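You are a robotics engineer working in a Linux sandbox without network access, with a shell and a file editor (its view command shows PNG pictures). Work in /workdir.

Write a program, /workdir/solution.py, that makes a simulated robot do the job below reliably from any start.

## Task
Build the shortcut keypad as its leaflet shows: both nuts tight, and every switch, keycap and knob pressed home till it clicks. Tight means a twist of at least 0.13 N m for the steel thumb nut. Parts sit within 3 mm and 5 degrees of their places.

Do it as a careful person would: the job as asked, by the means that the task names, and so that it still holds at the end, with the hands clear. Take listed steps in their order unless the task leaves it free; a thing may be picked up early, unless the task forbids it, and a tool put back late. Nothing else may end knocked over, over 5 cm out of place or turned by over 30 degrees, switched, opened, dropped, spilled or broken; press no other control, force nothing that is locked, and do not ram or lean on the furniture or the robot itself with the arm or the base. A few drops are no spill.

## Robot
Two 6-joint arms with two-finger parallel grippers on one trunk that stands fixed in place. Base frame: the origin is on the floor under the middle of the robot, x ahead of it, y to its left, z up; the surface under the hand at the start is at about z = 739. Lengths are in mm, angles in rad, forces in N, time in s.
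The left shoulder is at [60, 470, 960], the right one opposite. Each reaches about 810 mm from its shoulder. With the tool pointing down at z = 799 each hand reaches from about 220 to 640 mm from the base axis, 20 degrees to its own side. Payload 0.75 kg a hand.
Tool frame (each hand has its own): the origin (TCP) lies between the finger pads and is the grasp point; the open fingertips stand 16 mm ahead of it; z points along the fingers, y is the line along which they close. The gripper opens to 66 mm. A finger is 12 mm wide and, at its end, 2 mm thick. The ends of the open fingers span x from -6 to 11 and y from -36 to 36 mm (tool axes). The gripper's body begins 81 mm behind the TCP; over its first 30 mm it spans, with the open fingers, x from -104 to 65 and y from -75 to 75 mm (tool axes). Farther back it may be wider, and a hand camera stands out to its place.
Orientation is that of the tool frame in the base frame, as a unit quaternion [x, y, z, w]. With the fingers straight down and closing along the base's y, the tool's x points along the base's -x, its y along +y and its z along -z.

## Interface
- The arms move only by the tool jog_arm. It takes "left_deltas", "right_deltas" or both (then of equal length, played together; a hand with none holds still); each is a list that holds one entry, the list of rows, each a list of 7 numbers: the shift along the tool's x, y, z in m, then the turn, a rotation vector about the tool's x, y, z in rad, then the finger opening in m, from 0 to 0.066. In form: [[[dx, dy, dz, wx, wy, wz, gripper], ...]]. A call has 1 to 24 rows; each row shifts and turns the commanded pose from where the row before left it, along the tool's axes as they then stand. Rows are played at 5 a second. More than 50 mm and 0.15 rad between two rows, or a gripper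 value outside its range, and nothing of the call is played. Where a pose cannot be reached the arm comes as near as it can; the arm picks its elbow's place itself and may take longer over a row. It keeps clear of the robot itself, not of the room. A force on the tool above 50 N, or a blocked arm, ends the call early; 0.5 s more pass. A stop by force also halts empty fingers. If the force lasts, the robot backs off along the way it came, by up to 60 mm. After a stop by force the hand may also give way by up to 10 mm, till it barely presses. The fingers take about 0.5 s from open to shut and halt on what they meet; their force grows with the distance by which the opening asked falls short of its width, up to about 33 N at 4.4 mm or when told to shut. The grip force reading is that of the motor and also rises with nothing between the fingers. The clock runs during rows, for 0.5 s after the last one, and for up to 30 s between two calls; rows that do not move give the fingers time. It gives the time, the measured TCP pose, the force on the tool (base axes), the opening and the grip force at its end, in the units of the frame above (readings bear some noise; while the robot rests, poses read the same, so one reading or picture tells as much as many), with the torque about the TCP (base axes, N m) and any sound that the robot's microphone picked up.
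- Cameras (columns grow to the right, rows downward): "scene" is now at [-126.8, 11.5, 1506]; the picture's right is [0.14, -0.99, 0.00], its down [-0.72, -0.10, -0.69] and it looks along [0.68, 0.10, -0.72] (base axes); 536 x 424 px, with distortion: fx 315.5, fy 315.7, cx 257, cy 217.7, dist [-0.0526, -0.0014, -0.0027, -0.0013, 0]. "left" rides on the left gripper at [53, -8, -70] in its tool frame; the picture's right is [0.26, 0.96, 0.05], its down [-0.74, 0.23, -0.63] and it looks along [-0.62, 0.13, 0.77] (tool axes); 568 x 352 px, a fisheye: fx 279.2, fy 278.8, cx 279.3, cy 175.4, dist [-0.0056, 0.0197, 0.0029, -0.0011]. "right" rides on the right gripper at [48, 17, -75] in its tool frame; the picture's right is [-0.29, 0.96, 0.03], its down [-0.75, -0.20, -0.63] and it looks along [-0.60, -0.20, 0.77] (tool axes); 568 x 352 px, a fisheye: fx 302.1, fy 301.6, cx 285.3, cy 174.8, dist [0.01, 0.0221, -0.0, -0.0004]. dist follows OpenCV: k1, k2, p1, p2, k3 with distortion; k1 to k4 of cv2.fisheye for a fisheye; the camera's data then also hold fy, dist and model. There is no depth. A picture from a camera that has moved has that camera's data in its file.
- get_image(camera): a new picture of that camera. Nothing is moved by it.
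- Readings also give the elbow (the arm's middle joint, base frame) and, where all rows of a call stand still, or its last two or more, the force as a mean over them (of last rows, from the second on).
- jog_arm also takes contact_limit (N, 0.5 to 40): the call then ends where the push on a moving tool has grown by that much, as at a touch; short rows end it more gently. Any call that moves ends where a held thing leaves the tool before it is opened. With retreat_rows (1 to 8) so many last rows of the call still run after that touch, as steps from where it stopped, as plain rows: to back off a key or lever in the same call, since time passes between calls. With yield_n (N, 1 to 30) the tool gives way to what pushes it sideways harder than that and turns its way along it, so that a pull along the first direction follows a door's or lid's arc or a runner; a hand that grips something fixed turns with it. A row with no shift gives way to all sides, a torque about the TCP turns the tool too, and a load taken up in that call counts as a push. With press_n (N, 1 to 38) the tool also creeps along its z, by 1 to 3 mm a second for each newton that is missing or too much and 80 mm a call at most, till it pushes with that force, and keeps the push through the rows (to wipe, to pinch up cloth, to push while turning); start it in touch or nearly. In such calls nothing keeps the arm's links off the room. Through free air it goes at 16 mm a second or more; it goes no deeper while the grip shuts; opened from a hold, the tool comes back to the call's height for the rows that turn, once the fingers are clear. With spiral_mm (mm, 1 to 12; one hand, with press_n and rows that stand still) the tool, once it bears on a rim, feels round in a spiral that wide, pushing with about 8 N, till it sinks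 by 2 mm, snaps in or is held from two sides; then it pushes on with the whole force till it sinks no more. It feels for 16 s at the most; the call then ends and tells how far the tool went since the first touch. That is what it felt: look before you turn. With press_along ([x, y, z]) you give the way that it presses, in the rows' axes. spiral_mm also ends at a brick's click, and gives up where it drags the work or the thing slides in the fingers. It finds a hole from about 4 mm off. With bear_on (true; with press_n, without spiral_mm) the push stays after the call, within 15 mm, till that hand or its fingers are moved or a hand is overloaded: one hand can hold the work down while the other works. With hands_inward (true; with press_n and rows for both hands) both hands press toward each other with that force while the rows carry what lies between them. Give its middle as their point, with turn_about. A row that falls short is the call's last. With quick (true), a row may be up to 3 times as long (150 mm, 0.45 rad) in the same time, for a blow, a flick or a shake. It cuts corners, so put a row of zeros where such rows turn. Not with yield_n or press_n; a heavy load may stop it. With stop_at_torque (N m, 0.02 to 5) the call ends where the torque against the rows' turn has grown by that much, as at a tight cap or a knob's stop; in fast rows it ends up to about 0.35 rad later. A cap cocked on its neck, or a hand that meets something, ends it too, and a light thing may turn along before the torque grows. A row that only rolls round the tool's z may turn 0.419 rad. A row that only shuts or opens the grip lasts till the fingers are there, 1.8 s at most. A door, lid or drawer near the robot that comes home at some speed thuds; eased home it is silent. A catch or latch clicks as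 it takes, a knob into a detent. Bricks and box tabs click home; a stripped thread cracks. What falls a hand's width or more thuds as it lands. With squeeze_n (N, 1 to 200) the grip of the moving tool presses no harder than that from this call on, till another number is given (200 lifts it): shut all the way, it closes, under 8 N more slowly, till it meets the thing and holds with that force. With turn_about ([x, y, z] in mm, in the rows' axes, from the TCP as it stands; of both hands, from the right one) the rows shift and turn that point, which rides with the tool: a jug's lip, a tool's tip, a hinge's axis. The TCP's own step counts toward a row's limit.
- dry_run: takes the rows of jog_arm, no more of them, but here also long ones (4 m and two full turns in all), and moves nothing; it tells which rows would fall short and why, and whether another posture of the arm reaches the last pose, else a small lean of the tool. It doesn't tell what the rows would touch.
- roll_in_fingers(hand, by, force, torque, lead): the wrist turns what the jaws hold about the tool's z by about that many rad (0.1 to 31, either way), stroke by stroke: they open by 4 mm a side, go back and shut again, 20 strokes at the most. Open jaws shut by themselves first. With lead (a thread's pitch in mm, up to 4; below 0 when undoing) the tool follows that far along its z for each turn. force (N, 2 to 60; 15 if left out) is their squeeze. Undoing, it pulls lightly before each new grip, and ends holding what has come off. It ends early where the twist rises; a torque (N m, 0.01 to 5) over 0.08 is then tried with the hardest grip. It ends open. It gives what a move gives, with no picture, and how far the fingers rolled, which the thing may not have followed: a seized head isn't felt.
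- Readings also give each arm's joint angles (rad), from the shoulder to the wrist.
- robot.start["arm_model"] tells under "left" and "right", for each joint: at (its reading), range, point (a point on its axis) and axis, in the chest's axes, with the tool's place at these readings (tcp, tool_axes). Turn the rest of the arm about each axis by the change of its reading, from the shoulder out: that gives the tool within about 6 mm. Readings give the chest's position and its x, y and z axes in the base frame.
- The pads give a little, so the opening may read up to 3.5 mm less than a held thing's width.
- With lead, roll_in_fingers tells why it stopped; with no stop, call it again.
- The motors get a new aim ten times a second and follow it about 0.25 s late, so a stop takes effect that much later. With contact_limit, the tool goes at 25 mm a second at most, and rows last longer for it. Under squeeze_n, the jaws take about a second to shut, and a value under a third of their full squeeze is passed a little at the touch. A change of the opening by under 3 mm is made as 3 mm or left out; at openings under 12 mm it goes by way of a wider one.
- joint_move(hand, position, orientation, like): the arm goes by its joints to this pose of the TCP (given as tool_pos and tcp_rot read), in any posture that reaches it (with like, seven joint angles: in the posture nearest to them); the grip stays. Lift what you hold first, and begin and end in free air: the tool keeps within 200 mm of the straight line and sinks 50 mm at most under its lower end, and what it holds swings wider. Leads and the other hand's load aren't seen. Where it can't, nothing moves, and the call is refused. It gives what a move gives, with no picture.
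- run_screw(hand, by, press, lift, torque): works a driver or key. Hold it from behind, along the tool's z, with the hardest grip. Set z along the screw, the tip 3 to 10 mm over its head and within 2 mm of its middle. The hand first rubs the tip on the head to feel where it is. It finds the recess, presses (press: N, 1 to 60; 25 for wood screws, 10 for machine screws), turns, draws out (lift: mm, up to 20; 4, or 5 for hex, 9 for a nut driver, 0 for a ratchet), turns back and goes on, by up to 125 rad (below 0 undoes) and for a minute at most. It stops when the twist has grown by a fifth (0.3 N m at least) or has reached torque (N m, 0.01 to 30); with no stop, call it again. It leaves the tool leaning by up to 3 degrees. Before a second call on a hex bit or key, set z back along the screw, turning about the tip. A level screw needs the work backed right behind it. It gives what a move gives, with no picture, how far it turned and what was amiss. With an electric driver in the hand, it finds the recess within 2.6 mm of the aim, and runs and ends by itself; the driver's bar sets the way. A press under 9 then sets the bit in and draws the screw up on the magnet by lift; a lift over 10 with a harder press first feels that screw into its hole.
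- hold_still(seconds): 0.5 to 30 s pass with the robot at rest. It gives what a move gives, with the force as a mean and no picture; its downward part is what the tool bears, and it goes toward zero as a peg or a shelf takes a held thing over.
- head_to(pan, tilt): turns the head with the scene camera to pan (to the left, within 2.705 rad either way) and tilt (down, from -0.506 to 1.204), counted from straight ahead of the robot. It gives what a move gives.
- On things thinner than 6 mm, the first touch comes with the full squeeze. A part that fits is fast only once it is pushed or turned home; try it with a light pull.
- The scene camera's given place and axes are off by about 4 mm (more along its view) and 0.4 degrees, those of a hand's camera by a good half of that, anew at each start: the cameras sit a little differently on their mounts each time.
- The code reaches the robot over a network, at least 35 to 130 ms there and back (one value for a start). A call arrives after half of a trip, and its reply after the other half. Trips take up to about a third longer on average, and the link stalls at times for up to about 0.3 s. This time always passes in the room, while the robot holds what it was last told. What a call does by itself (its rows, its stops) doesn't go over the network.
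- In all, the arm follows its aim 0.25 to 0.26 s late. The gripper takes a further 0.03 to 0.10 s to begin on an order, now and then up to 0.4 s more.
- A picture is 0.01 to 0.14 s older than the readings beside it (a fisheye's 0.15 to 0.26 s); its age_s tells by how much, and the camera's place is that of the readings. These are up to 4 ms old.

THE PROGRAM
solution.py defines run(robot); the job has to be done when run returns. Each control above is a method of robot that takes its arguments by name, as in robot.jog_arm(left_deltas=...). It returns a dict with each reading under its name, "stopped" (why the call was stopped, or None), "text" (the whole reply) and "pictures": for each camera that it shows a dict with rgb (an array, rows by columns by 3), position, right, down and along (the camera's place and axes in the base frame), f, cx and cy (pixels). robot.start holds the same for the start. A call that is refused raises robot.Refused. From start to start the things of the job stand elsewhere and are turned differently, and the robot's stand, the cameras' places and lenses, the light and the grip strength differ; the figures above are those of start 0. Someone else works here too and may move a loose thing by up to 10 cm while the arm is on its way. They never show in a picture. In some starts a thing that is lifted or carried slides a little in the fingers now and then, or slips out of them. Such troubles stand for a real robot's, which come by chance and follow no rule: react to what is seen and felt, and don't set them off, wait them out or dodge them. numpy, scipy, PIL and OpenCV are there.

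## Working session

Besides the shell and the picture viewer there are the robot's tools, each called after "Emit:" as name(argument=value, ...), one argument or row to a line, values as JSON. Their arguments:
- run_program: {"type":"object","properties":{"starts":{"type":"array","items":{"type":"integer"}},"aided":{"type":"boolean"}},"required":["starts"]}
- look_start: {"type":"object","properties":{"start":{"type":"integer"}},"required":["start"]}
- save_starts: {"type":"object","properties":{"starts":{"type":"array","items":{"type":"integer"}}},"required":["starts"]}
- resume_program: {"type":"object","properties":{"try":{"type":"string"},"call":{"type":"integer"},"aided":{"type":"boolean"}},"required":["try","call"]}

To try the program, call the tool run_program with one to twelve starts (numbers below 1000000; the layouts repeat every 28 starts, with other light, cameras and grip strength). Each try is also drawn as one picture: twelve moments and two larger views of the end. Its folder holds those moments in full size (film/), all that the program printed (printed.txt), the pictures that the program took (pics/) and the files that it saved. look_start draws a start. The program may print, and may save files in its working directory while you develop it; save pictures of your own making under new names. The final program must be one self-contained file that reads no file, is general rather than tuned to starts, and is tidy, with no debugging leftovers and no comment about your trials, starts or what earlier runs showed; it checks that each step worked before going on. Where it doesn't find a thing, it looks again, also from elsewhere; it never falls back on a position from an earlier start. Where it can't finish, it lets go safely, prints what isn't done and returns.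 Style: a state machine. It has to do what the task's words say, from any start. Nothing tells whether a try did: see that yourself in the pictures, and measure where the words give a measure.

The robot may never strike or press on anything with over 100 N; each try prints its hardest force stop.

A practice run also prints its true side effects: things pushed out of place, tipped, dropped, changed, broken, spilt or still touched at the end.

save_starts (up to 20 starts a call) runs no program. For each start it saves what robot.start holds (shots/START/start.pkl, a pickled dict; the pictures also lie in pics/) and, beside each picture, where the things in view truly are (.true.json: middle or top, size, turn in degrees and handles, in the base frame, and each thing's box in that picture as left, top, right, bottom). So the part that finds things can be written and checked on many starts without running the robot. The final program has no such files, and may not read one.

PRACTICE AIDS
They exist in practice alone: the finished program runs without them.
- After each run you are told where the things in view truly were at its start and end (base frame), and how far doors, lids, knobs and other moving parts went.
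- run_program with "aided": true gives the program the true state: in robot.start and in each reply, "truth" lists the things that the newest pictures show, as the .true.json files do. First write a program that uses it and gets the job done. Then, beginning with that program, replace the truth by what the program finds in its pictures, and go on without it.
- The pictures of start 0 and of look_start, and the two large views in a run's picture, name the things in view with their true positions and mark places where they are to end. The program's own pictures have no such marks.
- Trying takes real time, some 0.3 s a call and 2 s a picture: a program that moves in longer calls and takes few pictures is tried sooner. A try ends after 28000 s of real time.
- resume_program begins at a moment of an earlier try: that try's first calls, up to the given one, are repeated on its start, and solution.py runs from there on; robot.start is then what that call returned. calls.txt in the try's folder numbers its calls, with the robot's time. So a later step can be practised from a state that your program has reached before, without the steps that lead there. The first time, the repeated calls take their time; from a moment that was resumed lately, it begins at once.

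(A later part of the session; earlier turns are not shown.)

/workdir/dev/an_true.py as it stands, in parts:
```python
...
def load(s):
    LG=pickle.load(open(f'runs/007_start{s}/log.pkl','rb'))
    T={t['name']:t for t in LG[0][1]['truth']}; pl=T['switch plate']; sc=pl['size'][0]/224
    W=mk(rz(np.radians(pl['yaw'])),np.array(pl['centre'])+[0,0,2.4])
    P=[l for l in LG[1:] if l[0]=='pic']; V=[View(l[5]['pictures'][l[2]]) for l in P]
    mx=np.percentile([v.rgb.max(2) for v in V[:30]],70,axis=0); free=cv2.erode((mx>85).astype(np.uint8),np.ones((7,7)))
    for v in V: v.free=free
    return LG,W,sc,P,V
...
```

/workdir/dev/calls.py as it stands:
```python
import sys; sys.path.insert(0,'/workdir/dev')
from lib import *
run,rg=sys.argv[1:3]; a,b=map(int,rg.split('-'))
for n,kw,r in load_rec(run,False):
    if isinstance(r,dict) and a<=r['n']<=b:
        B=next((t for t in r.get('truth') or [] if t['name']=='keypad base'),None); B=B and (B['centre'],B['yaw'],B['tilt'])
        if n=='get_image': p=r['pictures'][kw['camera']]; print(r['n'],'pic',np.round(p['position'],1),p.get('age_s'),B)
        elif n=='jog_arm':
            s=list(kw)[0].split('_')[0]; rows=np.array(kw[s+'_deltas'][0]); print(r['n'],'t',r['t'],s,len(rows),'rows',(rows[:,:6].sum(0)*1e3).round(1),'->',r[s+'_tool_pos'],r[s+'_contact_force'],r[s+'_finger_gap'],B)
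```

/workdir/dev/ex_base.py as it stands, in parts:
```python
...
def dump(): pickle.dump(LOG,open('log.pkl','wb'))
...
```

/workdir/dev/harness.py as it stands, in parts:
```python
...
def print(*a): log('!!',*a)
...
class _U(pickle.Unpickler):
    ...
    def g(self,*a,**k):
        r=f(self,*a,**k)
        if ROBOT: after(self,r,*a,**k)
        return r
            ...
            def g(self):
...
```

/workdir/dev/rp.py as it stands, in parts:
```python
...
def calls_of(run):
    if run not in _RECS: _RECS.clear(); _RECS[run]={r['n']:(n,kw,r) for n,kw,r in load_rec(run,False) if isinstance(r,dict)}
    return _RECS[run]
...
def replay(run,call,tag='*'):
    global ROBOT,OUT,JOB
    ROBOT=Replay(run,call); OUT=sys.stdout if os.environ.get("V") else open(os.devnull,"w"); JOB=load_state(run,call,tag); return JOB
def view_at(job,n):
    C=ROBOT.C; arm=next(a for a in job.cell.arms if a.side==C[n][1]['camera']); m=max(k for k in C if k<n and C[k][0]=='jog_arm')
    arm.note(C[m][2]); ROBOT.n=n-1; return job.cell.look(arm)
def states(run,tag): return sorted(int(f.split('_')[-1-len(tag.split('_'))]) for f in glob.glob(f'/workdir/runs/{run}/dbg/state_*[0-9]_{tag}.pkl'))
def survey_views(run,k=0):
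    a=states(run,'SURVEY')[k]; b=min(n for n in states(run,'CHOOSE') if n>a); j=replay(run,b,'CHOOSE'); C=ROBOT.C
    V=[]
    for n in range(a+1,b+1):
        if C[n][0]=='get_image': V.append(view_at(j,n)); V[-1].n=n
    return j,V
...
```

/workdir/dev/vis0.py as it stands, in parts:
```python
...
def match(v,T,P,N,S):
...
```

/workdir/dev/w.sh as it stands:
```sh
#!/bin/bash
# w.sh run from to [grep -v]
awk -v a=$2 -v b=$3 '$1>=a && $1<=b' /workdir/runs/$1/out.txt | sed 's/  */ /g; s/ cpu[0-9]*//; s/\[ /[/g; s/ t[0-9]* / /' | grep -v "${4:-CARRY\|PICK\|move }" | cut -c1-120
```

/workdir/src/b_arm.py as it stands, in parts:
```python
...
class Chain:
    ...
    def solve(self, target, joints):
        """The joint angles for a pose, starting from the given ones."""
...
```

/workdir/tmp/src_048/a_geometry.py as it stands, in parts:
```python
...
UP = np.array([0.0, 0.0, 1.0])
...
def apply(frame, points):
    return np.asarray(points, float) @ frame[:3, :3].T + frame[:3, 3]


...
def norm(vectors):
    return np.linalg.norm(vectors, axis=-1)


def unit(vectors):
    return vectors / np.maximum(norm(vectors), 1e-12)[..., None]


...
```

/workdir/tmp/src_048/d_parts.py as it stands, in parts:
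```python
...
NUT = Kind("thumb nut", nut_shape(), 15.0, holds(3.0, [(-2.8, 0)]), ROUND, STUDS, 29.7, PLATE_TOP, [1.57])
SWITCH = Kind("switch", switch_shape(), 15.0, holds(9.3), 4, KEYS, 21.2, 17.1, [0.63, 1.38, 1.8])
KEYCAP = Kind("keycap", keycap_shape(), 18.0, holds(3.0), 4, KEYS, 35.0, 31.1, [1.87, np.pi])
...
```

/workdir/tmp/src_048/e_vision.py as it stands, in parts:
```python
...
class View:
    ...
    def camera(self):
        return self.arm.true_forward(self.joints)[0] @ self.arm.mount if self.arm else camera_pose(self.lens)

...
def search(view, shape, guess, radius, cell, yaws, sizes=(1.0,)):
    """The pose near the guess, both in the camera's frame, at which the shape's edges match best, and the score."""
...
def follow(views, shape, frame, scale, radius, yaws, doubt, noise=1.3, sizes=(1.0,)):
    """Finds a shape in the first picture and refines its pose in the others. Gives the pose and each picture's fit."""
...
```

```bash
cd /workdir && ls runs | awk -F_ '{print $1}' | uniq -c | tail -12; cat > dev/sw.py <<'E'
import glob,re,sys
kind=sys.argv[1]
for pat in sys.argv[2:]:
  for d in sorted(glob.glob('/workdir/runs/'+pat)):
    L=open(d+'/out.txt').read().split('\n'); o=[]
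    for i,l in enumerate(L):
        m=re.search('PICK %s.* (\d) cpu'%kind,l)
        if m:
            end=next((k for k in range(i+1,len(L)) if ' FIND ' in L[k]),len(L)); B='\n'.join(L[i:end])
            lean=re.search(r'lean (\S+)',L[i-1]).group(1); g=re.search(r' gap (\S+)',B); tip=re.findall(r'tip(\d\.\d)','\n'.join(L[:i]))[-1]
            s='%s:%s%.1f/%s'%(m.group(1),'' if tip=='0.0' else 'T%s '%tip,float(lean),g and g.group(1))
            if 'via' in L[i-1]: s+=' via>'+''.join(re.findall(r'tip(\d\.\d)',B))
            else: s+=' n%d'%(B.count('  at ')-2)+' PH'*('PUSH_HOME' in B)
            o.append(s+' !!'*('!!' in B))
    print(d.split('/')[-1][1:].replace('_start',':'),' | '.join(o))
E
python3 dev/sw.py switch '044*' '045*' '046*' '048*' 2>/dev/null | cut -c1-330; python3 - <<'E'
import json,glob,collections
c=collections.Counter()
for f in glob.glob('/workdir/shots/*/pics/*scene*.true.json'):
    d=json.load(open(f)); d=d if isinstance(d,list) else d.get('things',d)
    for t in d:
        for k in ('key switch','keycap','knob','nut'):
            if k in t['name']: c[k,round(t.get('tilt',0)/10)*10]+=1
print(c)
E
```

```text
      4 039
      4 040
      4 041
      4 042
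      6 043
      8 044
      1 045
      1 046
      2 047
      8 048
      1 049
      1 050
44:28 2:0.4/12.5 via>0.0 | 1:0.0/12.8 n2 | 2:0.0/13.4 n2 | 3:-0.0/13.8 n2 | 4:0.1/12.8 n2 | 5:0.2/13.8 n2 | 6:-0.3/12.8 n2 | 7:-0.3/12.5 n2
44:30 4:0.0/12.7 via>0.0 | 1:0.0/13.9 n2 PH | 2:-0.5/13.9 n2 PH !! | 3:0.4/13.9 n2 PH !! | 4:-0.3/12.5 n2 PH | 5:-0.4/12.7 n2 PH !! | 6:-0.5/13.9 n2 PH | 7:0.2/12.7 via>1.4 | 7:T1.4 0.3/13.9 via>0.6 | 7:T0.6 -0.5/12.7 n2 PH
44:33 
44:35 1:-0.0/12.3 n2 | 2:0.1/12.0 n2 | 3:-0.1/12.0 n2 PH | 4:0.4/None n-2 !! | 4:-0.6/13.2 n2 PH | 5:-0.3/3.9 n-2 !! | 6:0.4/12.6 n2 | 7:-0.4/12.0 n2 !!
44:36 4:-0.0/13.2 via>0.0 | 1:0.0/13.2 n2 | 2:0.0/13.9 n2 | 3:0.1/13.2 n2 | 4:0.0/14.3 n2 | 5:-0.1/14.3 n2 PH | 6:0.4/14.3 n2 PH | 7:0.2/13.0 n2
44:38 
44:39 2:0.2/12.7 via>0.0
44:40 1:-0.5/13.3 n10 !! | 1:-0.5/13.3 n2 | 3:-0.1/12.2 n2 PH !! | 4:0.1/12.2 n2 PH | 5:0.2/12.0 n2 PH | 6:0.3/12.2 n2 | 7:-0.4/12.2 n3
45:28 
46:28 
48:42 2:0.0/13.3 via>0.0 | 7:0.2/13.6 via>1.8 | 1:0.0/13.3 n2 | 2:0.0/13.6 n2 | 3:-0.6/12.6 n10 !! | 3:-0.0/14.3 n2 PH !! | 4:0.1/12.9 via>0.0 | 4:0.0/12.9 n2 | 5:-0.5/13.9 n2 PH | 6:0.1/12.9 via> !! | 7:T1.8 0.5/13.9 via>1.8 | 7:T1.8 -0.0/14.3 via>1.8 | 7:T1.8 -0.0/13.9 via>1.8 | 7:T1.8 -0.0/13.9 via>1.8 | 7:T1.8 -0.0/13.9 via>
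48:43 1:0.2/12.5 n2 | 2:-0.1/12.5 n2 | 3:-0.1/13.6 n2 PH | 4:-0.7/13.2 via>0.0 | 4:-0.2/13.6 n16 !! | 5:-0.3/13.6 n2 | 6:-0.4/13.6 n16 !! | 7:0.5/12.5 n2
48:44 1:0.2/13.3 via>0.0 | 2:-0.2/12.6 via>0.0 | 1:-0.2/13.7 n2 PH | 2:-0.0/13.7 n2 | 3:-0.1/12.9 n2 | 4:0.1/12.6 n2 | 5:0.6/13.7 n2 PH | 6:-0.5/13.7 n2 PH | 7:0.4/13.7 n2
48:45 1:0.1/14.6 n2 | 2:-0.0/13.4 n2 | 3:-0.0/13.4 n2 | 4:-0.4/13.2 n2 | 5:-0.0/13.2 n2 | 6:-0.1/14.6 n-2 !! | 6:T0.6 0.2/13.4 n2 | 7:0.2/13.2 n2
48:46 1:0.6/14.1 via>0.0 | 3:0.1/12.9 via>0.0 | 1:0.0/12.9 n2 PH !! | 2:0.0/13.7 n2 PH !! | 3:0.1/12.9 n2 PH | 4:-0.2/12.9 n2 PH | 5:0.3/12.9 n2 PH | 6:-0.3/14.1 n2 PH | 7:-0.4/14.4 n2
48:47 4:0.0/13.1 via>0.0 | 1:0.0/13.1 n2 | 2:0.5/13.3 n2 PH | 3:0.1/13.1 n2 PH | 4:-0.1/13.9 n2 PH | 5:-0.3/14.3 n2 PH | 6:-0.3/14.2 n2 | 7:0.6/13.3 n2 !! | 7:0.0/4.4 n-2 !! | 7:0.0/13.0 n2
48:48 7:0.1/13.8 via>0.0 | 1:0.1/12.5 n2 | 2:0.3/13.8 n2 PH | 3:0.6/13.8 n2 PH | 4:-0.1/13.8 n2 PH | 5:0.3/12.2 n2 PH | 6:-0.3/13.8 n2 PH | 7:-0.0/12.7 n2
48:49 1:-0.0/13.5 n2 PH !! | 2:0.0/12.5 n2 PH !! | 3:0.1/13.8 n2 PH !! | 4:0.2/12.7 n2 PH | 5:0.3/12.7 n2 PH !!
Counter({('key switch', 0): 466, ('keycap', 0): 293, ('nut', 0): 137, ('key switch', 80): 1})
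```

```bash
cd /workdir && dev/w.sh 048_start43 1000 1075 "CARRY\|PICK\|move \|FIND\|press" | head -50; echo; dev/w.sh 048_start43 1295 1345 "CARRY\|PICK\|move \|FIND\|press" | head -30; python3 dev/calls.py 048_start43 1018-1026 | grep -v pic;  python3 dev/calls.py 048_start43 1310-1320 | grep -v pic;  python3 dev/show.py 048_start43 5 1.8 284,225,70,55 1005-1026 1300-1318
```

```text
1000 inspect switch 0.66 tip0.0 [426.1 199.2 0.1] col4 0.64
1004 inspect switch 0.69 tip0.0 [426.1 199. -0. ] col4 0.59
1004 PLAN left direct lean -0.20 at [433. 199. 755.] hind 0.00
1006 fit part s0.49 v1.00 m0.3 [0.2 0.1 -1.3 0. 0. 0.7]
1013 gap 13.6
1016 at [-1. 1.1 47.3 -0.3 0.8 -1.1] | red key s 441 7 z46 yaw-91 tilt1
1018 fit part s0.40 v0.62 m1.5 [-2.2 -0.5 5.9 -0.3 0.6 0.1]
1018 at [-3.3 -2.4 32.8 -2.9 5. -0.2] | red key s 444 6 z32 yaw-90 tilt1
1018 SEAT switch 4
1020 fit part s0.44 v0.63 m2.5 [-4.7 -1.6 11.6 -0.7 -0.4 -0.5]
1020 at [-0. -3.1 22.5 -3.7 3.5 -0.3] | red key s 444 10 z21 yaw-89 tilt1
1023 fit part s0.41 v0.63 m1.5 [-3.1 -1.1 8.9 0.2 0.3 -0.3]
1023 at [-0.7 0.8 23.8 -2.2 4.1 0.2] | red key s 440 10 z21 yaw-89 tilt1
1026 fit part s0.39 v0.63 m2.2 [-4.1 -1.6 10.7 -0.7 -0.4 -0.5]
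1026 fit part s0.38 v0.63 m1.6 [-4. -0.9 10.2 0.9 -0.3 -0.7]
1026 at [-0.1 -1.1 23.9 -2.6 3.9 0.1] | red key s 442 10 z21 yaw-89 tilt1
1029 fit part s0.50 v0.65 m1.4 [-1.8 0.8 4.6 5.2 3.9 -0.2]
1029 at [-2. 0.9 25.2 2.8 8.4 -0.3] | red key s 442 9 z21 yaw-88 tilt1
1032 fit part s0.44 v0.64 m2.8 [3.9 0.1 -6.9 -0.3 -0.3 -0.5]
1032 at [1.1 -0.1 25.7 2.5 7.5 -0.5] | red key s 442 12 z21 yaw-88 tilt1
1037 fit part s0.33 v0.62 m3.3 [-4.4 -0.6 7.7 -0.5 0.1 -0.4]
1037 fit part s0.40 v0.60 m2.7 [-7. -2.3 11.5 -6.3 6. 3.7]
1037 at [-4.1 0.6 29.5 -1.8 12.8 4.4] | red key s 439 10 z21 yaw-88 tilt2
1040 fit part s0.26 v0.69 m3.1 [-4.5 -1.8 7.6 0.3 -1.6 0.2]
1040 fit part s0.37 v0.70 m2.2 [-5.1 -2.6 10.5 -1. -7.3 -1.1]
1040 at [-2.2 2.4 29.6 -2.5 11.8 0.2] | red key s 438 13 z21 yaw-92 tilt2
1043 fit part s0.42 v0.66 m1.5 [-2.7 0.1 5.2 -0.5 -7.2 -1.4]
1043 at [-2.7 1.6 32.2 -4. 3.6 -1.2] | red key s 439 13 z22 yaw-92 tilt2
1046 fit part s0.42 v0.71 m0.9 [-1. -0.5 2.4 -0.5 -0.7 -0.8]
1046 at [-3.3 0. 33.2 -4.9 2.5 -0.5] | red key s 440 13 z22 yaw-91 tilt3
1049 fit part s0.44 v0.70 m1.6 [-2.4 -1.5 7.3 0. -0.4 -0.3]
1049 at [-3.5 0.5 35. -4.7 1.5 -0.4] | red key s 439 13 z22 yaw-90 tilt3
1054 fit part s0.42 v0.64 m2.2 [-0.4 -0.4 3.2 0.4 0.3 0. ]
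1054 at [-4. 0.3 35.2 -2.7 1.6 -0.3] | red key s 439 13 z21 yaw-90 tilt4
1057 fit part s0.40 v0.61 m3.4 [-1.1 -0.5 6. -0.2 0.3 -0.2]
1057 fit part s0.50 v0.63 m3.4 [1.8 1. 5.4 6.3 -16.1 -0.1]
1057 at [-2.1 0.6 38.7 4. -14.4 0.3] | red key s 441 12 z21 yaw-90 tilt4
1060 fit part s0.39 v0.62 m1.0 [-0.4 -0.1 2.5 0.3 -0.9 0.3]
1060 fit part s0.40 v0.63 m0.6 [0.3 0. 0.7 0.9 -3.2 1.3]
1060 at [-8.9 -3.4 39.5 4.1 -15.8 1.1] | red key s 445 4 z21 yaw-90 tilt2
1063 fit part s0.38 v0.62 m1.5 [0.1 -0.5 0.2 0.2 -0.6 -0.3]
1063 fit part s0.37 v1.00 m6.2 [-12.5 4.9 -2.2 4.3 -8.4 -1.3]
1063 at [-10. -4.8 41.9 4.7 -15.4 0. ] | red key s 446 3 z24 yaw-91 tilt3
1066 fit part s0.39 v0.62 m1.8 [-1.4 -0.7 8.9 -1.1 4. 3.2]
1066 fit part s0.39 v0.62 m1.6 [-1.4 -0.7 8.9 -1.1 4.1 3.2]
1066 at [-11. -4.4 42.3 5.3 -15.5 -0.1] | red key s 446 2 z24 yaw-91 tilt3
1069 !! switch 4: it does not sink into its seat
1069 RECOVER switch 4
1072 SET_DOWN switch 4
1075 fit part s0.43 v0.66 m1.4 [-0.3 -2.2 -5.1 -7.7 1.2 -0.1]

1296 fit part s0.45 v1.00 m0.7 [0.6 -0.3 4.7 0. 0. -0.9]
1298 fit part s0.49 v1.00 m0.8 [-0.1 -0.5 5.2 0. 0. 0.1]
1304 gap 13.6
1308 at [-0.9 1.6 47.2 0.2 -0.6 -0.6] | pink key 440 -38 z51 yaw-90 tilt2
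1310 at [-0.5 1.2 30. -0.5 -1.3 -0.3] | pink key 441 -38 z34 yaw-90 tilt2
1310 SEAT switch 6
1312 at [1.5 -1.9 16.9 -1.5 -2.1 -0.1] | pink key 444 -36 z22 yaw-90 tilt1
1315 at [-1.4 -0.4 17.1 -0.4 -2.1 0.4] | pink key 442 -38 z22 yaw-89 tilt2
1318 at [0.5 -0. 17.3 -0.6 -2.6 -0. ] | pink key 442 -37 z22 yaw-90 tilt2
1321 at [-0. 0.2 17.5 -0.7 -2.5 0.1] | pink key 442 -38 z22 yaw-90 tilt2
1324 at [-0. 0.1 17.5 -1.1 -2.4 -0.1] | pink key 442 -38 z22 yaw-90 tilt2
1329 at [0.7 5.4 17.7 -0.2 -2.5 -0.3] | pink key 437 -37 z21 yaw-90 tilt3
1332 fit part s0.47 v0.71 m0.7 [-0.1 -0.5 3.8 -0.2 0.2 0.4]
1332 at [-2.6 3. 17.8 -1.5 -1.8 0.5] | pink key 439 -40 z21 yaw-89 tilt2
1335 at [-0.6 0.2 18.4 -3.2 -2.7 0.2] | pink key 441 -38 z22 yaw-90 tilt1
1338 at [-0.5 -0.3 18.3 -3.5 -2.5 0. ] | pink key 442 -38 z22 yaw-90 tilt1
1341 at [-1.1 -1. 18.6 -4.3 -2.7 0.2] | pink key 442 -39 z22 yaw-90 tilt1
1019 t 1591.1 left 11 rows [-10.6   1.7  16.7  -7.3 -27.3  -1.6] -> [443.1, 13.3, 775.5] [3.8, -4.4, 10.0] 13.6 ([457.0, 8.0, 745.0], -90.0, 0)
1021 t 1593.7 left 9 rows [ -1.6   3.2  -1.  -14.   -1.6 -10. ] -> [440.1, 13.7, 775.3] [-4.6, 4.5, 7.6] 13.6 ([457.0, 8.0, 745.0], -90.0, 0)
1022 t 1598.5 left 21 rows [ 1.4 -0.6 -2.9  4.2  6.   1. ] -> [439.6, 13.6, 775.3] [-1.5, 2.3, 9.0] 13.6 ([457.0, 8.0, 745.0], -90.0, 0)
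1024 t 1601.1 left 9 rows [-2.6  1.   1.6 -5.2 -0.9 -4. ] -> [438.7, 14.8, 775.5] [-10.5, 12.3, 7.1] 13.6 ([457.0, 8.0, 745.0], -90.0, 0)
1025 t 1605.8 left 21 rows [ 1.2 -0.4 -3.   3.3  3.6  0.4] -> [441.2, 14.1, 775.4] [-1.2, 2.0, 4.5] 13.6 ([457.0, 8.0, 745.0], -90.0, 0)
1311 t 2134.3 left 11 rows [ -6.1  -0.4  12.1  10.8 -14.    5.4] -> [442.7, -28.4, 771.8] [-2.6, 3.2, 3.3] 13.6 ([457.0, 9.0, 745.0], -90.0, 0)
1313 t 2137.0 left 9 rows [ -3.    3.3   2.8 -14.4  -0.6 -11.2] -> [440.3, -30.1, 771.3] [3.1, -2.6, 7.9] 13.6 ([457.0, 9.0, 745.0], -90.0, 0)
1314 t 2141.7 left 21 rows [ 2.2 -0.6 -2.7  4.9  3.9  1.2] -> [441.3, -30.7, 771.7] [-6.6, 7.2, 5.3] 13.6 ([457.0, 9.0, 745.0], -90.0, 0)
1316 t 2144.4 left 9 rows [-3.5  1.9  1.2 -6.6 -9.3  3.1] -> [439.9, -29.3, 771.3] [2.0, -1.9, 7.7] 13.6 ([457.0, 9.0, 745.0], -90.0, 0)
1317 t 2149.1 left 21 rows [ 2.4 -0.4 -2.7  0.7  3.9 -0.6] -> [441.1, -29.7, 771.5] [3.4, -2.5, 6.7] 13.6 ([457.0, 9.0, 745.0], -90.0, 0)
1319 t 2151.8 left 9 rows [-2.6  0.8  1.7 -1.1 -1.7 -0.2] -> [441.5, -30.0, 771.5] [-4.6, 5.1, 6.7] 13.6 ([457.0, 9.0, 745.0], -90.0, 0)
1320 t 2156.6 left 21 rows [ 2.2 -0.2 -2.7 -0.1  5.4 -1. ] -> [441.1, -30.1, 771.6] [-1.2, 2.7, 5.2] 13.6 ([457.0, 9.0, 745.0], -90.0, 0)
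[1006, 1008, 1010, 1016, 1018, 1020, 1023, 1026, 1300, 1308, 1310, 1312, 1315, 1318]
```

View /workdir/tmp/m.png

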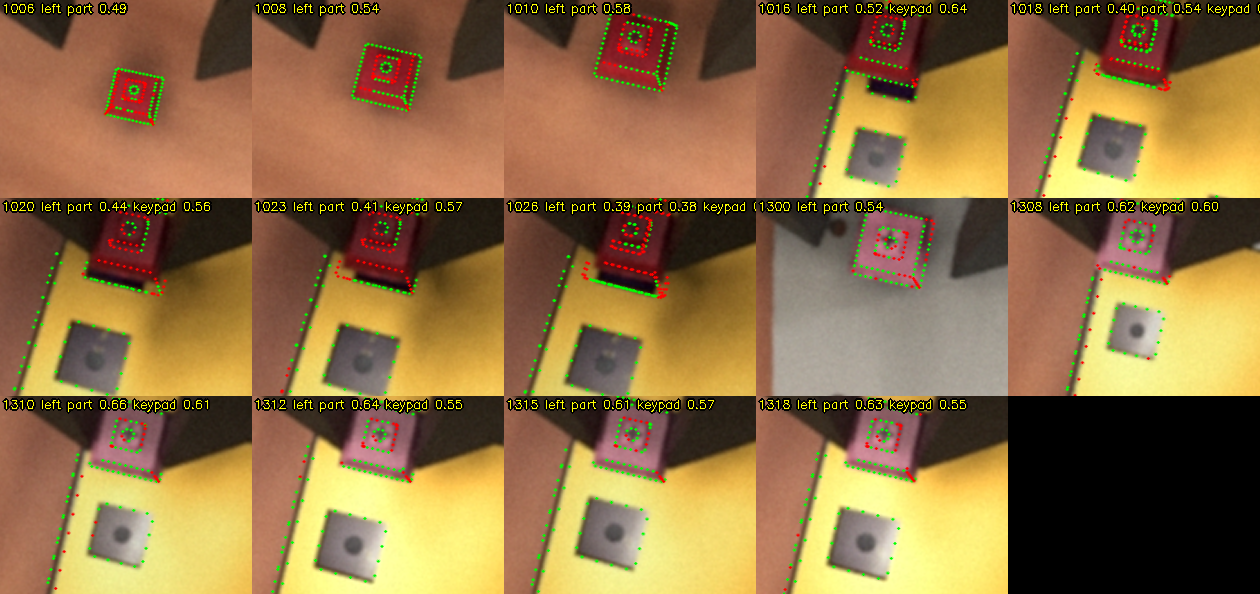

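```bash
cd /workdir && cat > dev/ze.py <<'E'
# height errors of inspections, and supports of the small parts
exec(open('/workdir/dev/rp.py').read())
import re
for pat in sys.argv[1:]:
  for d in sorted(glob.glob('/workdir/runs/'+pat)):
    run=d.split('/')[-1]; L=open(d+'/out.txt').read().split('\n'); C=calls_of(run); o=[]
    B=next(t for t in C[0][2]['truth'] if t['name']=='keypad base')['foot_top_z'][0]
    for l in L:
        m=re.match(r'(\d+) .*inspect (\D+) \S+ tip0.0 \[(.*?)\]',l)
        if m:
            n=int(m.group(1)); p=np.array(m.group(3).split(),float)
            ts=[t for k in range(n-4,n+8) if k in C for t in C[k][2].get('truth') or [] if norm(np.array(t['centre'][:2])-p[:2])<18 and t['size'][0]<25]
            if ts: o.append('%s%d:%.1f'%(m.group(2)[:2],ts[0]['foot_top_z'][0]-B,p[2]))
    builtins.print(run[2:],[(t['size'],t['foot_top_z'][1]-B) for t in C[0][2]['truth'] if 'rack' in t['name']],' '.join(o))
E
python3 dev/ze.py '048*'; python3 - <<'E'
import json,glob,collections
c=collections.Counter(); names=collections.Counter()
for s in range(28):
  T={}
  for f in glob.glob(f'/workdir/shots/{s}/pics/*.true.json'):
    d=json.load(open(f)); d=d if isinstance(d,list) else d.get('things',d)
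    for t in d: T[t['name'],tuple(t['centre'])]=t
  B=[t for t in T.values() if t['name']=='keypad base'][0]['foot_top_z'][0]
  for t in T.values():
    names[t['name'].split()[-1]]+=1
    for k in ('key switch','keycap','knob','nut'):
        if k in t['name']: c[k,t['foot_top_z'][0]-B]+=1
print(sorted(c.items())); print(names)
E
```

```text
8_start42 [] th0:-2.1 th0:-2.2 sw-1:2.0 sw0:1.9 sw-1:1.0 ke-1:-1.5 ke0:0.2 ke-1:-1.0 ke0:-1.2 th0:-2.9 th0:-1.7 sw-1:1.3 sw0:2.5 sw-1:0.7 sw18:25.0 sw-1:-0.4 sw0:0.4 sw0:0.1 sw-1:0.3 sw-1:0.6 ke-1:-2.4 ke0:0.1 ke0:-2.7 ke-1:0.1
8_start43 [] ke0:-1.0 ke0:1.6 ke0:1.5 ke0:-2.0 th0:-2.3 th0:-3.0 th0:-1.9 th0:-2.5 sw0:0.8 sw0:-0.8 sw0:-0.0 sw0:-1.5 sw0:-1.0 sw0:-1.0 sw0:0.1 sw0:-0.0 sw0:-1.1 sw6:2.8 sw6:0.6 sw6:2.0 sw6:2.0 sw6:2.8 sw0:0.5 ke0:-0.5 ke0:-3.1 ke0:-0.5 ke0:-2.6
8_start44 [] sw0:1.9 sw0:2.3 sw0:0.3 sw0:1.0 ke0:-0.9 ke0:-0.6 th0:-0.8 th0:0.7 sw0:2.1 sw0:-0.1 sw0:-0.1 sw6:6.6 sw0:1.3 sw0:1.9 sw6:6.3 ke0:-0.8 ke0:1.0 ke0:-0.0 ke0:-1.8 ke0:5.1 ke0:-1.1 ke0:-1.1 kn0:1.1 kn0:-0.9
8_start45 [] ke0:-0.6 th0:0.6 th1:-1.9 th1:-2.1 th0:0.7 sw0:0.7 sw0:1.2 sw0:1.9 sw0:-0.8 sw0:1.1 sw6:4.9 sw0:0.3 ke0:-0.8 ke0:-0.4 ke0:0.0 ke0:-0.4 ke0:-0.6 ke0:-2.1 ke0:-2.2 ke0:0.3 ke0:-1.3
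8_start46 [] sw0:3.8 sw0:2.8 sw0:1.7 sw0:1.8 kn0:-1.6 th0:-2.0 th0:-1.1 th0:-1.3 th0:-1.4 sw0:-0.4 sw0:1.4 sw0:3.0 sw0:1.1 sw0:0.6 sw0:0.7 sw6:6.1 ke0:-0.2 ke0:-0.2 ke0:-2.0 ke18:24.6 ke0:0.3 kn0:0.4
8_start47 [] th0:-1.0 th0:-1.0 sw0:1.2 sw0:1.2 ke0:0.0 ke0:2.7 ke0:0.3 ke0:-0.6 ke0:-0.8 ke0:1.0 kn0:-0.4 th0:-1.7 th0:-2.1 th0:-3.9 th0:-0.6 sw0:0.6 sw0:0.2 sw0:0.0 sw0:1.5 sw0:1.6 sw0:1.6 sw0:2.0 sw22:29.0 th22:22.5 ke0:1.1 ke0:1.3 ke0:1.4 ke0:-0.8 ke0:1.7 ke0:1.7 ke0:0.7 ke0:1.9 ke0:-0.0 ke0:-0.1 kn0:-1.4 kn0:-0.8
8_start48 [] th0:-0.1 th0:-1.9 sw0:2.8 sw0:3.1 th0:-0.9 th0:-1.5 sw0:2.5 sw0:2.0 sw0:2.4 sw0:1.2 sw0:1.6 sw0:3.1 sw0:1.8 ke0:-0.0 ke0:1.2 ke0:1.5 ke0:1.5 ke0:-1.2 ke0:-0.8 ke0:0.1 ke0:-1.2 ke0:-1.5 kn0:-2.7
8_start49 [] th0:-2.4 th0:-1.7 ke0:1.8 ke0:0.7 ke0:-0.2 ke0:1.0 th0:-2.6 th0:-1.9 sw0:-1.1 sw0:-0.4 sw0:-0.4 sw0:-0.7 sw0:-2.3 sw0:-1.5
[(('key switch', -1.0), 19), (('key switch', 0.0), 152), (('key switch', 6.0), 18), (('key switch', 7.0), 1), (('keycap', -1.0), 4), (('keycap', 0.0), 115), (('nut', -1.0), 4), (('nut', 0.0), 49), (('nut', 1.0), 2)]
Counter({'switch': 190, 'keycap': 119, 'nut': 55, 'base': 28, 'board': 28, 'plate': 28})
```

```bash
cd /workdir && cat src/e_vision.py src/e_vision2.py src/c_shapes.py
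```

```text
# ---------------------------------------------------------------- vision

class View:
    """A picture, with the pose of its camera and the pixels that the hand leaves clear."""

    def __init__(self, picture, arm=None):
        self.lens, self.arm = picture, arm
        self.image = cv2.GaussianBlur(picture["rgb"].astype(np.float32), (0, 0), 0.7)
        self.clear = np.ones(self.image.shape[:2], np.uint8)
        if arm:
            self.joints = arm.joints
            self.clear = cv2.circle(0 * self.clear, (round(picture["cx"]), round(picture["cy"])),
                                    round(1.08 * picture["f"]), 1, -1)

    @property
    def camera(self):
        return self.arm.true_forward(self.joints)[0] @ self.arm.mount if self.arm else camera_pose(self.lens)

    def pixels(self, points):
        """Where points in the camera's frame show."""
        lens, k = self.lens, self.lens["dist"]
        x, y, z = np.moveaxis(points, -1, 0)
        if lens["model"] == "fisheye":
            radius = np.hypot(x, y) + 1e-12
            angle = np.minimum(np.arctan2(radius, z), 1.7)
            gain = angle * np.polyval([*k[3::-1], 1], angle ** 2) / radius
            u, v = x * gain, y * gain
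        else:
            x, y = x / z, y / z
            r2 = x * x + y * y
            gain = np.polyval([k[4], k[1], k[0], 1], r2)
            u = x * gain + 2 * k[2] * x * y + k[3] * (r2 + 2 * x * x)
            v = y * gain + 2 * k[3] * x * y + k[2] * (r2 + 2 * y * y)
        return np.stack([lens["f"] * u + lens["cx"], lens["fy"] * v + lens["cy"]], -1)

    def colours(self, pixels):
        return cv2.remap(self.image, pixels.astype(np.float32), None, cv2.INTER_LINEAR)

    def shows(self, pixels):
        return cv2.remap(self.clear, pixels.astype(np.float32), None, cv2.INTER_NEAREST)

    def share_shown(self, frame, points):
        return self.shows(self.pixels(apply(frame, points))[None]).mean()

    def cover(self, points, margin=2):
        """Marks what lies behind the convex hull of points in the camera's frame as hidden."""
        hull = cv2.convexHull(self.pixels(points).round().astype(np.int32))
        cv2.fillConvexPoly(self.clear, hull, 0)
        cv2.polylines(self.clear, [hull], True, 0, 2 * margin - 1)

    def flatten(self, plane, half, cell):
        """The picture, and what of it is clear, laid on the xy plane of a pose in the camera's frame."""
        y, x = np.mgrid[-half[1]:half[1] + 1, -half[0]:half[0] + 1] * cell
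        pixels = self.pixels(apply(plane, np.stack([x, y, 0 * x], -1)))
        return self.colours(pixels), self.shows(pixels)


def gradient_products(image):
    dx, dy = cv2.Sobel(image, -1, 1, 0) / 8, cv2.Sobel(image, -1, 0, 1) / 8
    return (np.einsum("ijk,ijk->ij", a, b) for a, b in ((dx, dx), (dy, dy), (dx, dy)))


def edge_directions(image, clear, faint=5.0):
    """At each pixel the doubled angle of the colour gradient, as a vector that is 1 long on a plain edge."""
    xx, yy, xy = gradient_products(image)
    weight = cv2.erode(clear, np.ones((3, 3))) / (xx + yy + faint ** 2)
    return cv2.GaussianBlur(np.dstack([xx - yy, 2 * xy]) * weight[..., None], (0, 0), 0.8)


def edge_template(shape, eye, height, cell):
    """A shape's visible edges as they fall on the level plane at that height: their cells and doubled angles."""
    points, tangents = shape.seen_from(eye)
    flat, onward = ((eye + (p - eye) * (height - eye[2]) / (p[:, 2:] - eye[2]))[:, :2] for p in (points, points + tangents))
    angle = 2 * heading((onward - flat).T)
    return np.round(flat / cell).astype(int), -np.stack([np.cos(angle), np.sin(angle)], 1)


def search(view, shape, guess, radius, cell, yaws, sizes=(1.0,)):
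    """The pose near the guess, both in the camera's frame, at which the shape's edges match best, and the score."""
    eye, height = inverse(guess)[:3, 3], np.median(shape.points[:, 2])
    changes = [level((eye[2] - height) * (1 - 1 / size) * unit(eye) / unit(eye)[2], yaw) for size in sizes for yaw in yaws]
    templates = [edge_template(shape.moved(change), eye, height, cell) for change in changes]
    half = np.max([np.abs(cells).max(0, initial=1) for cells, _ in templates], 0)
    steps = (np.divide(radius, cell) + 1).astype(int)
    directions = edge_directions(*view.flatten(guess @ pose(position=UP * height), half + steps, cell))
    best = (-1.0, guess)
    for change, (cells, angles) in zip(changes, templates):
        template = np.zeros((*(2 * half[::-1] + 1), 2), np.float32)
        np.add.at(template, tuple((cells + half).T[::-1]), angles / len(cells))
        _, score, _, place = cv2.minMaxLoc(cv2.matchTemplate(directions, template, cv2.TM_CCORR))
        if score > best[0]:
            best = (score, guess @ shifted(change, np.r_[np.subtract(place, steps) * cell, 0]))
    return best


def nearest_edges(view, pixels, along, reach):
    """For each pixel the best edge across its line: the shift to it, how plain it is, and whether all is in view."""
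    across = along[:, ::-1] * [1, -1]
    shifts = np.arange(-reach - 1, reach + 1.01, 0.5)
    line = pixels[:, None] + shifts[:, None] * across[:, None]
    profile = sum(view.colours(line + side * along[:, None]) for side in (-1, 0, 1)) / 3
    slope, shifts = norm(profile[:, 2:] - profile[:, :-2]), shifts[2:-2]
    before, here, after = slope[:, :-2], slope[:, 1:-1], slope[:, 2:]
    merit = ((here >= before) & (here > after)) * np.sqrt(here) * np.exp(-0.6 * (shifts / reach) ** 2)
    best = (np.arange(len(pixels)), merit.argmax(1))
    fraction = 0.25 * (before - after)[best] / np.minimum((before - 2 * here + after)[best], -1e-6)
    plain = (merit[best] > 0) * here[best] ** 2 / (here[best] ** 2 + 6.0 ** 2)
    return across, shifts[best[1]] + fraction * (plain > 0), plain, view.shows(line).min(1) > 0


class Fit:
    """A shape's pose in the camera's frame, drawn onto the picture's edges against a prior."""

    STEPS = np.array([0.01, 0.01, 0.01, 1e-4, 1e-4, 1e-4])

    def __init__(self, view, shape, start, prior, covariance, reaches=(5, 3, 2, 2)):
        stiffness = np.linalg.inv(covariance)
        self.change, self.covariance = pose_vector(inverse(prior) @ start), covariance
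        self.pose, self.support, self.in_view = start, 0.0, 0.0
        for reach in reaches:
            points, tangents = shape.seen_from(inverse(self.pose)[:3, 3])
            pixels = view.pixels(apply(self.pose, points))
            along = unit(view.pixels(apply(self.pose, points + 0.2 * tangents)) - pixels)
            across, shifts, plain, shown = nearest_edges(view, pixels, along, reach)
            self.in_view = shown.mean()
            if shown.sum() < 10:
                self.support = 0.0
                return
            worth = plain * shown * min(1.0, 40 / shown.sum()) / 0.5 ** 2

            def misses(step):
                moved = view.pixels(apply(prior @ small_pose(self.change + step), points))
                return ((moved - pixels) * across).sum(1) - shifts

            for _ in range(3):
                miss, jacobian = derivative(misses, self.STEPS)
                weighted = jacobian.T * worth / (1 + (miss / (0.3 * reach)) ** 2) ** 2
                self.covariance = np.linalg.inv(weighted @ jacobian + stiffness)
                self.change = self.change - self.covariance @ (weighted @ miss + stiffness @ self.change)
            self.pose = prior @ small_pose(self.change)
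        self.points, self.hits = points[shown], (plain * np.exp(-0.5 * (misses(0) / 0.7) ** 2))[shown]
        self.support = self.hits.mean()


def unexplained(view, shape, frame, spot):
    """The share of the contrast round a spot that a shape's shaded faces leave unexplained, all in the camera's frame."""
    window, cell, half = pose(rot(swing_between(UP, unit(spot))), spot), 0.55, 30
    image, clear = view.flatten(window, (half, half), cell)
    y, x = np.mgrid[-half:half + 1, -half:half + 1] * cell
    beyond = apply(inverse(frame), 1.5 * apply(window, np.dstack([x, y, 0 * x]))).reshape(-1, 3)
    hits, normals, shares = map(np.array, zip(*shape.crossings(beyond, inverse(frame)[:3, 3], 0.0)))
    foremost = hits & (hits * shares == (hits * shares).max(0))
    shading = np.dstack([hits, normals, np.abs(normals).max(-1) > 0.999]) * foremost[..., None]
    shading = cv2.GaussianBlur(np.hstack(shading).reshape(*x.shape, -1), (0, 0), norm(spot) / view.lens["f"] / cell)
    covered = shading[..., ::5].sum(-1)
    ground = np.dstack([1 + 0 * x, x / half, y / half, cv2.GaussianBlur(covered, (0, 0), 5)]) * (1 - covered[..., None])
    used = (clear > 0) & (np.hypot(x, y) < half * cell)
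    if used.sum() < 500:
        return 1.0
    terms, colours = np.dstack([shading, ground])[used], np.sqrt(image[used])
    weights = np.linalg.solve(terms.T @ terms + 1e-3 * np.eye(terms.shape[1]), terms.T @ colours)
    return ((colours - terms @ weights).var(0).sum() + 0.01) / (colours.var(0).sum() + 0.01)


def follow(views, shape, frame, scale, radius, yaws, doubt, noise=1.3, sizes=(1.0,)):
    """Finds a shape in the first picture and refines its pose in the others. Gives the pose and each picture's fit."""
    covariance, fits = np.diag(np.square(doubt)), []
    for view in views:
        expected = resized(inverse(view.camera) @ frame, 1 / scale)
        cell = max(0.6, norm(expected[:3, 3]) / view.lens["f"], norm(shape.points).max() / 120)
        start = search(view, shape, expected, radius, cell, yaws, sizes)[1]
        fit = Fit(view, shape, start, expected if fits else start, covariance, (3, 2, 2))
        if fit.support > 0.3 or not fits:
            frame, covariance = view.camera @ resized(fit.pose, scale), fit.covariance + np.diag([noise ** 2] * 3 + [0] * 3)
        radius, yaws, sizes = 4 * noise, [0], [1]
        fits.append(fit)
    return frame, fits


# ---------------------------------------------------------------- the first look, with the head's camera

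BENCH = 739.0      # about the height of the bench


def find_boards(picture, bench=BENCH):
    """Rough poses of the circuit board, the base and the plate; the first two may be off by a half turn."""
    view, poses = View(picture), []
    (red, green, blue), brightness = np.moveaxis(view.image, -1, 0), view.image.max(-1) + 5
    wood = np.median(view.flatten(inverse(view.camera) @ pose(position=[420, 0, bench]), (15, 30), 10)[0], (0, 1))
    purple = np.clip((np.minimum(red, blue) - green) / brightness * 6 - 0.3, 0, 1)
    grey = np.clip(np.minimum(3.6 - 4 * brightness / wood.max(), 1.5 - 2.5 * np.abs(red - blue) / np.ptp(wood)), 0, 1)
    pitted = np.clip(3.6 - 4 * brightness / cv2.morphologyEx(brightness, cv2.MORPH_CLOSE, np.ones((1, 9))), 0, 1)
    for likeness, shape, height, turn in ((purple, mark(oblong(224, 58.1, 0), 4), 10, np.pi),
                                          (grey, mark(oblong(233, 67, 9), 4), 0, np.pi),
                                          (pitted, plate_holes(), 12, 2 * np.pi)):
        view.image = np.dstack([40 * likeness] * 3)
        guess = inverse(view.camera) @ pose(position=[440, 0, bench + height])
        _, seen = search(view, shape, guess, (220, 400), 3.2, np.arange(0, turn, 0.045), (0.93, 0.98))
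        view.cover(apply(seen, shape.points), 3)
        poses.append(scaled_to_height(view.camera, seen, bench + height)[0])
    return poses


def scaled_to_height(camera, seen, height):
    """The pose and size that look like the seen one, with the origin at that height."""
    size = (height - camera[2, 3]) / (camera[2, :3] @ seen[:3, 3])
    return camera @ resized(seen, size), size


def find_leaflet(picture, bench, width=440):
    """The pose and width of the leaflet, which leans back behind the work."""
    view, shape = View(picture), leaflet_shape(width)
    guesses = [level([600, 0, bench], yaw - np.pi / 2) @ pose(rot([LEAFLET_SLOPE, 0, 0])) for yaw in spaced(0.36, 0.06)]
    _, seen = max((search(view, shape, inverse(view.camera) @ guess, (300, 140), 6, [0], 1 + spaced(0.2, 0.025))
                       for guess in guesses), key=lambda found: found[0])
    fit = Fit(view, shape, seen, seen, np.diag(np.square([10, 10, 30, 0.01, 0.04, 0.03])))
    frame, size = scaled_to_height(view.camera, fit.pose, bench)
    return frame, width * size


# ---------------------------------------------------------------- shapes

class Shape:
    """Points along a thing's edges, with the two faces that meet there, and the convex solids that can hide them."""

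    def __init__(self, points, tangents, faces, solids=()):
        self.points, self.tangents, self.faces, self.solids = points, tangents, faces, list(solids)

    def moved(self, frame):
        turn, shift = frame[:3, :3].T, frame[:3, 3]
        return Shape(self.points @ turn + shift, self.tangents @ turn, self.faces @ turn,
                     [planes @ np.linalg.inv(frame) for planes in self.solids])

    def at(self, *position):
        return self.moved(pose(position=position))

    def crossings(self, points, eye, margin):
        """For each solid: whether the line from each point to the eye passes through it, and by which face and where it leaves."""
        for planes in self.solids:
            here = points @ planes[:, :3].T + planes[:, 3] - margin
            rise = planes[:, :3] @ eye + planes[:, 3] - margin - here
            crossing = -here / np.where(np.abs(rise) < 1e-9, 1e-9, rise)
            exits = np.where(rise > -1e-9, crossing, 1)
            share = exits.min(1)
            yield np.where(rise <= -1e-9, crossing, 0).max(1, initial=0) < share, planes[exits.argmin(1), :3], share

    def hides(self, points, eye):
        return sum(hit for hit, _, _ in self.crossings(points, eye, -0.08)) + np.zeros(len(points)) > 0

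    def facing(self, eye):
        return np.einsum("nfk,nk->nf", self.faces, unit(eye - self.points))

    def outline_from(self, eye, lowest):
        return self.part((self.facing(eye).prod(1) < 0) & (self.points[:, 2] > lowest))

    def behind(self, other):
        return Shape(self.points, self.tangents, self.faces, self.solids + other.solids)

    def part(self, kept):
        return Shape(self.points[kept], self.tangents[kept], self.faces[kept])

    def seen_from(self, eye):
        """The points and tangents of the outlines and creases that show from there."""
        facing = self.facing(eye)
        crease = np.einsum("nk,nk->n", self.faces[:, 0], self.faces[:, 1])
        shown = (facing.max(1) > 0) & ((facing.min(1) <= 0) | (crease > 0.999) | (crease < 0.75) & (facing.min(1) > 0.15))
        shown[shown] = ~self.hides(self.points[shown], eye)
        return self.points[shown], self.tangents[shown]


def union(*shapes):
    return Shape(*(np.concatenate([getattr(shape, name) for shape in shapes]) for name in ("points", "tangents", "faces")),
                 [solid for shape in shapes for solid in shape.solids])


def edges(starts, ends, faces, step, solids=()):
    counts = np.maximum(1, np.round(norm(ends - starts) / step)).astype(int)
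    edge = np.repeat(np.arange(len(counts)), counts)
    share = np.concatenate([(np.arange(count) + 0.5) / count for count in counts])[:, None]
    return Shape(starts[edge] + share * (ends - starts)[edge], unit(ends - starts)[edge], faces[edge], solids)


def solid(*rings, step=1.2):
    """The convex solid over outlines that are stacked from the bottom up."""
    rings = np.array(rings, float)
    onward = np.roll(rings, -1, 1)
    sides = unit(np.cross(onward[1:] - rings[1:] + onward[:-1] - rings[:-1], rings[1:] - rings[:-1]))
    lid = np.broadcast_to(UP, sides[:1].shape)
    stack = np.concatenate([-lid, sides, lid])
    faces = np.concatenate([np.stack([stack[:-1], stack[1:]], 2), np.stack([np.roll(sides, 1, 1), sides], 2)])
    planes = np.concatenate([sides, -(sides * rings[:-1]).sum(2, keepdims=True)], 2).reshape(-1, 4)
    planes = np.vstack([planes, [0, 0, -1, rings[0, 0, 2]], [0, 0, 1, -rings[-1, 0, 2]]])
    return edges(np.concatenate([rings, rings[:-1]]).reshape(-1, 3), np.concatenate([onward, rings[1:]]).reshape(-1, 3),
                 faces.reshape(-1, 2, 3), step, [planes])


def mark(ring, step=1.2):
    """The rim of a hole or of a print on a top face."""
    return edges(ring, np.roll(ring, -1, 0), np.broadcast_to(UP, (len(ring), 2, 3)), step)


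def oblong(length, width, z, x=0.0, y=0.0):
    return np.array([[1, -1, 0], [1, 1, 0], [-1, 1, 0], [-1, -1, 0]]) * [length / 2, width / 2, 0] + [x, y, z]


def square(width, z, x=0.0, y=0.0):
    return oblong(width, width, z, x, y)


def circle(diameter, z, x=0.0, y=0.0, corners=12):
    angles = np.arange(corners) * 2 * np.pi / corners
    return np.stack([np.cos(angles), np.sin(angles), 0 * angles], 1) * diameter / 2 / np.cos(np.pi / corners) + [x, y, z]


def cylinder(diameter, bottom, top, x=0.0, y=0.0, corners=12, step=2.5):
    return solid(circle(diameter, bottom, x, y, corners), circle(diameter, top, x, y, corners), step=step)
```

```bash
cd /workdir && cat > dev/ste.py <<'E'
# stereo heights at inspections
exec(open('/workdir/dev/rp.py').read())
import re
R=[]
for pat in sys.argv[1:]:
  for d in sorted(glob.glob('/workdir/runs/'+pat)):
    run=d.split('/')[-1]; C=calls_of(run); o=[]
    B=next(t for t in C[0][2]['truth'] if t['name']=='keypad base')['foot_top_z'][0]
    for n in states(run,'PLAN'):
        j=replay(run,n,'PLAN')
        if j.step.kind not in (SWITCH,KEYCAP,NUT) or C[n][0]!='get_image': continue
        m=j.sighting.matches[j.step.kind]; p=m.frame[:3,3]
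        ts=[t for k in range(n-4,n+8) if k in C for t in C[k][2].get('truth') or [] if norm(np.array(t['centre'][:2])-p[:2])<18 and t['size'][0]<25]
        if not ts or m.lie.tip: continue
        true=ts[0]['foot_top_z'][0]-B; true=6 if 4<true<9 else 0 if true<3 else None
        if true is None: continue
        ks=[k for k in range(n-8,n+1) if C[k][0]=='get_image'][-2:]
        ks+=[k for k in range(n+1,n+12) if k in C and C[k][0]=='get_image'][:3]
        rays=[]; sc=j.cell.estimate.scale; mid=UP*m.lie.kind.height*0.6
        for k in ks:
            v=view_at(j,k); fr,(f,)=follow([v],m.lie.shape,m.frame,sc,6,[0],[4,4,6,0.003,0.003,0.1])
            c=apply(fr,mid*sc)-mid*sc; e=v.camera[:3,3]-mid*sc; rays.append((c-[0,0,j.room.bench+true],unit(c-e),norm(c-e),f.support,v.arm.side))
        R.append((run,n,j.step.kind.name,true,p[2]-j.room.bench-true,rays))
pickle.dump(R,open('/workdir/tmp/ste.pkl','wb'))
E
python3 dev/ste.py '048*' '044*'; cat > tmp/t2.py <<'E'
import pickle,numpy as np
R=pickle.load(open('/workdir/tmp/ste.pkl','rb'))
def fuse(rays,lat,dep):
    A=0;b=0
    for c,u,d,s,_ in rays:
        W=np.linalg.inv(np.eye(3)*lat**2+np.outer(u,u)*(dep*(d/160)**2)**2); A=A+W; b=b+W@c
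    return np.linalg.solve(A,b)[2]
for kind in ('switch','keycap','thumb nut'):
  S=[r for r in R if r[2]==kind and len(r[5])==5 and min(x[3] for x in r[5])>0.35]
  def rep(n,e): e=np.array(e); print('  %-22s mean %.1f sd %.1f min %.1f max %.1f'%(n,e.mean(),e.std(),e.min(),e.max()))
  print(kind,len(S),'angle',np.percentile([np.arccos(r[5][0][1]@r[5][1][1]) for r in S],[0,10,50,90]).round(2))
  rep('now',[r[4] for r in S])
  for i in range(5): rep('mono %d'%i,[r[5][i][0][2] for r in S])
  for dep in (2,4,8,100): rep('stereo dep %g'%dep,[fuse(r[5][:2],0.4,dep) for r in S])
  for dep in (2,4,8,100): rep('all dep %g'%dep,[fuse(r[5],0.4,dep) for r in S])
E
python3 tmp/t2.py
```

```text
switch 102 angle [0.13 0.21 0.24 0.53]
  now                    mean 0.8 sd 1.3 min -4.0 max 4.4
  mono 0                 mean 0.9 sd 1.9 min -5.4 max 5.7
  mono 1                 mean 0.8 sd 1.9 min -3.9 max 5.9
  mono 2                 mean 0.3 sd 1.7 min -4.2 max 4.1
  mono 3                 mean 0.3 sd 1.6 min -6.1 max 3.6
  mono 4                 mean 0.3 sd 1.6 min -6.3 max 4.0
  stereo dep 2           mean 0.7 sd 1.4 min -3.6 max 3.9
  stereo dep 4           mean 0.6 sd 1.3 min -2.6 max 3.8
  stereo dep 8           mean 0.5 sd 1.4 min -2.7 max 5.0
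  stereo dep 100         mean 0.4 sd 1.5 min -3.0 max 5.7
  all dep 2              mean 0.3 sd 1.2 min -3.2 max 3.6
  all dep 4              mean 0.2 sd 1.1 min -2.4 max 3.5
  all dep 8              mean 0.2 sd 1.1 min -2.5 max 3.5
  all dep 100            mean 0.1 sd 1.2 min -2.7 max 3.9
keycap 95 angle [0.06 0.21 0.24 0.44]
  now                    mean -0.3 sd 1.5 min -5.5 max 5.1
  mono 0                 mean -0.9 sd 2.4 min -11.2 max 6.6
  mono 1                 mean -0.6 sd 2.2 min -8.7 max 5.4
  mono 2                 mean -0.5 sd 1.5 min -3.9 max 5.3
  mono 3                 mean -0.1 sd 1.2 min -3.4 max 5.1
  mono 4                 mean -0.1 sd 1.0 min -2.6 max 4.3
  stereo dep 2           mean -0.4 sd 1.5 min -4.4 max 4.0
  stereo dep 4           mean -0.0 sd 1.3 min -3.3 max 3.2
  stereo dep 8           mean 0.2 sd 1.3 min -3.0 max 3.9
  stereo dep 100         mean 0.3 sd 1.4 min -3.5 max 4.4
  all dep 2              mean -0.1 sd 0.9 min -2.6 max 2.5
  all dep 4              mean 0.0 sd 0.9 min -2.4 max 2.0
  all dep 8              mean 0.2 sd 0.9 min -2.2 max 2.4
  all dep 100            mean 0.3 sd 1.0 min -1.9 max 2.9
thumb nut 70 angle [0.04 0.2  0.23 0.31]
  now                    mean -1.6 sd 1.4 min -3.9 max 2.5
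  mono 0                 mean -2.6 sd 2.3 min -7.9 max 3.3
  mono 1                 mean -2.6 sd 1.8 min -6.3 max 2.3
  mono 2                 mean -1.2 sd 2.0 min -5.0 max 3.8
  mono 3                 mean -0.8 sd 1.6 min -3.8 max 2.6
  mono 4                 mean -0.9 sd 1.3 min -3.4 max 2.8
  stereo dep 2           mean -1.8 sd 1.6 min -4.4 max 2.8
  stereo dep 4           mean -1.0 sd 1.4 min -4.4 max 2.8
  stereo dep 8           mean -0.3 sd 1.4 min -4.8 max 2.8
  stereo dep 100         mean 0.1 sd 1.7 min -7.1 max 2.8
  all dep 2              mean -0.8 sd 1.3 min -3.0 max 2.7
  all dep 4              mean -0.4 sd 1.3 min -2.7 max 2.8
  all dep 8              mean 0.0 sd 1.2 min -2.4 max 2.8
  all dep 100            mean 0.3 sd 1.2 min -2.2 max 2.8
```

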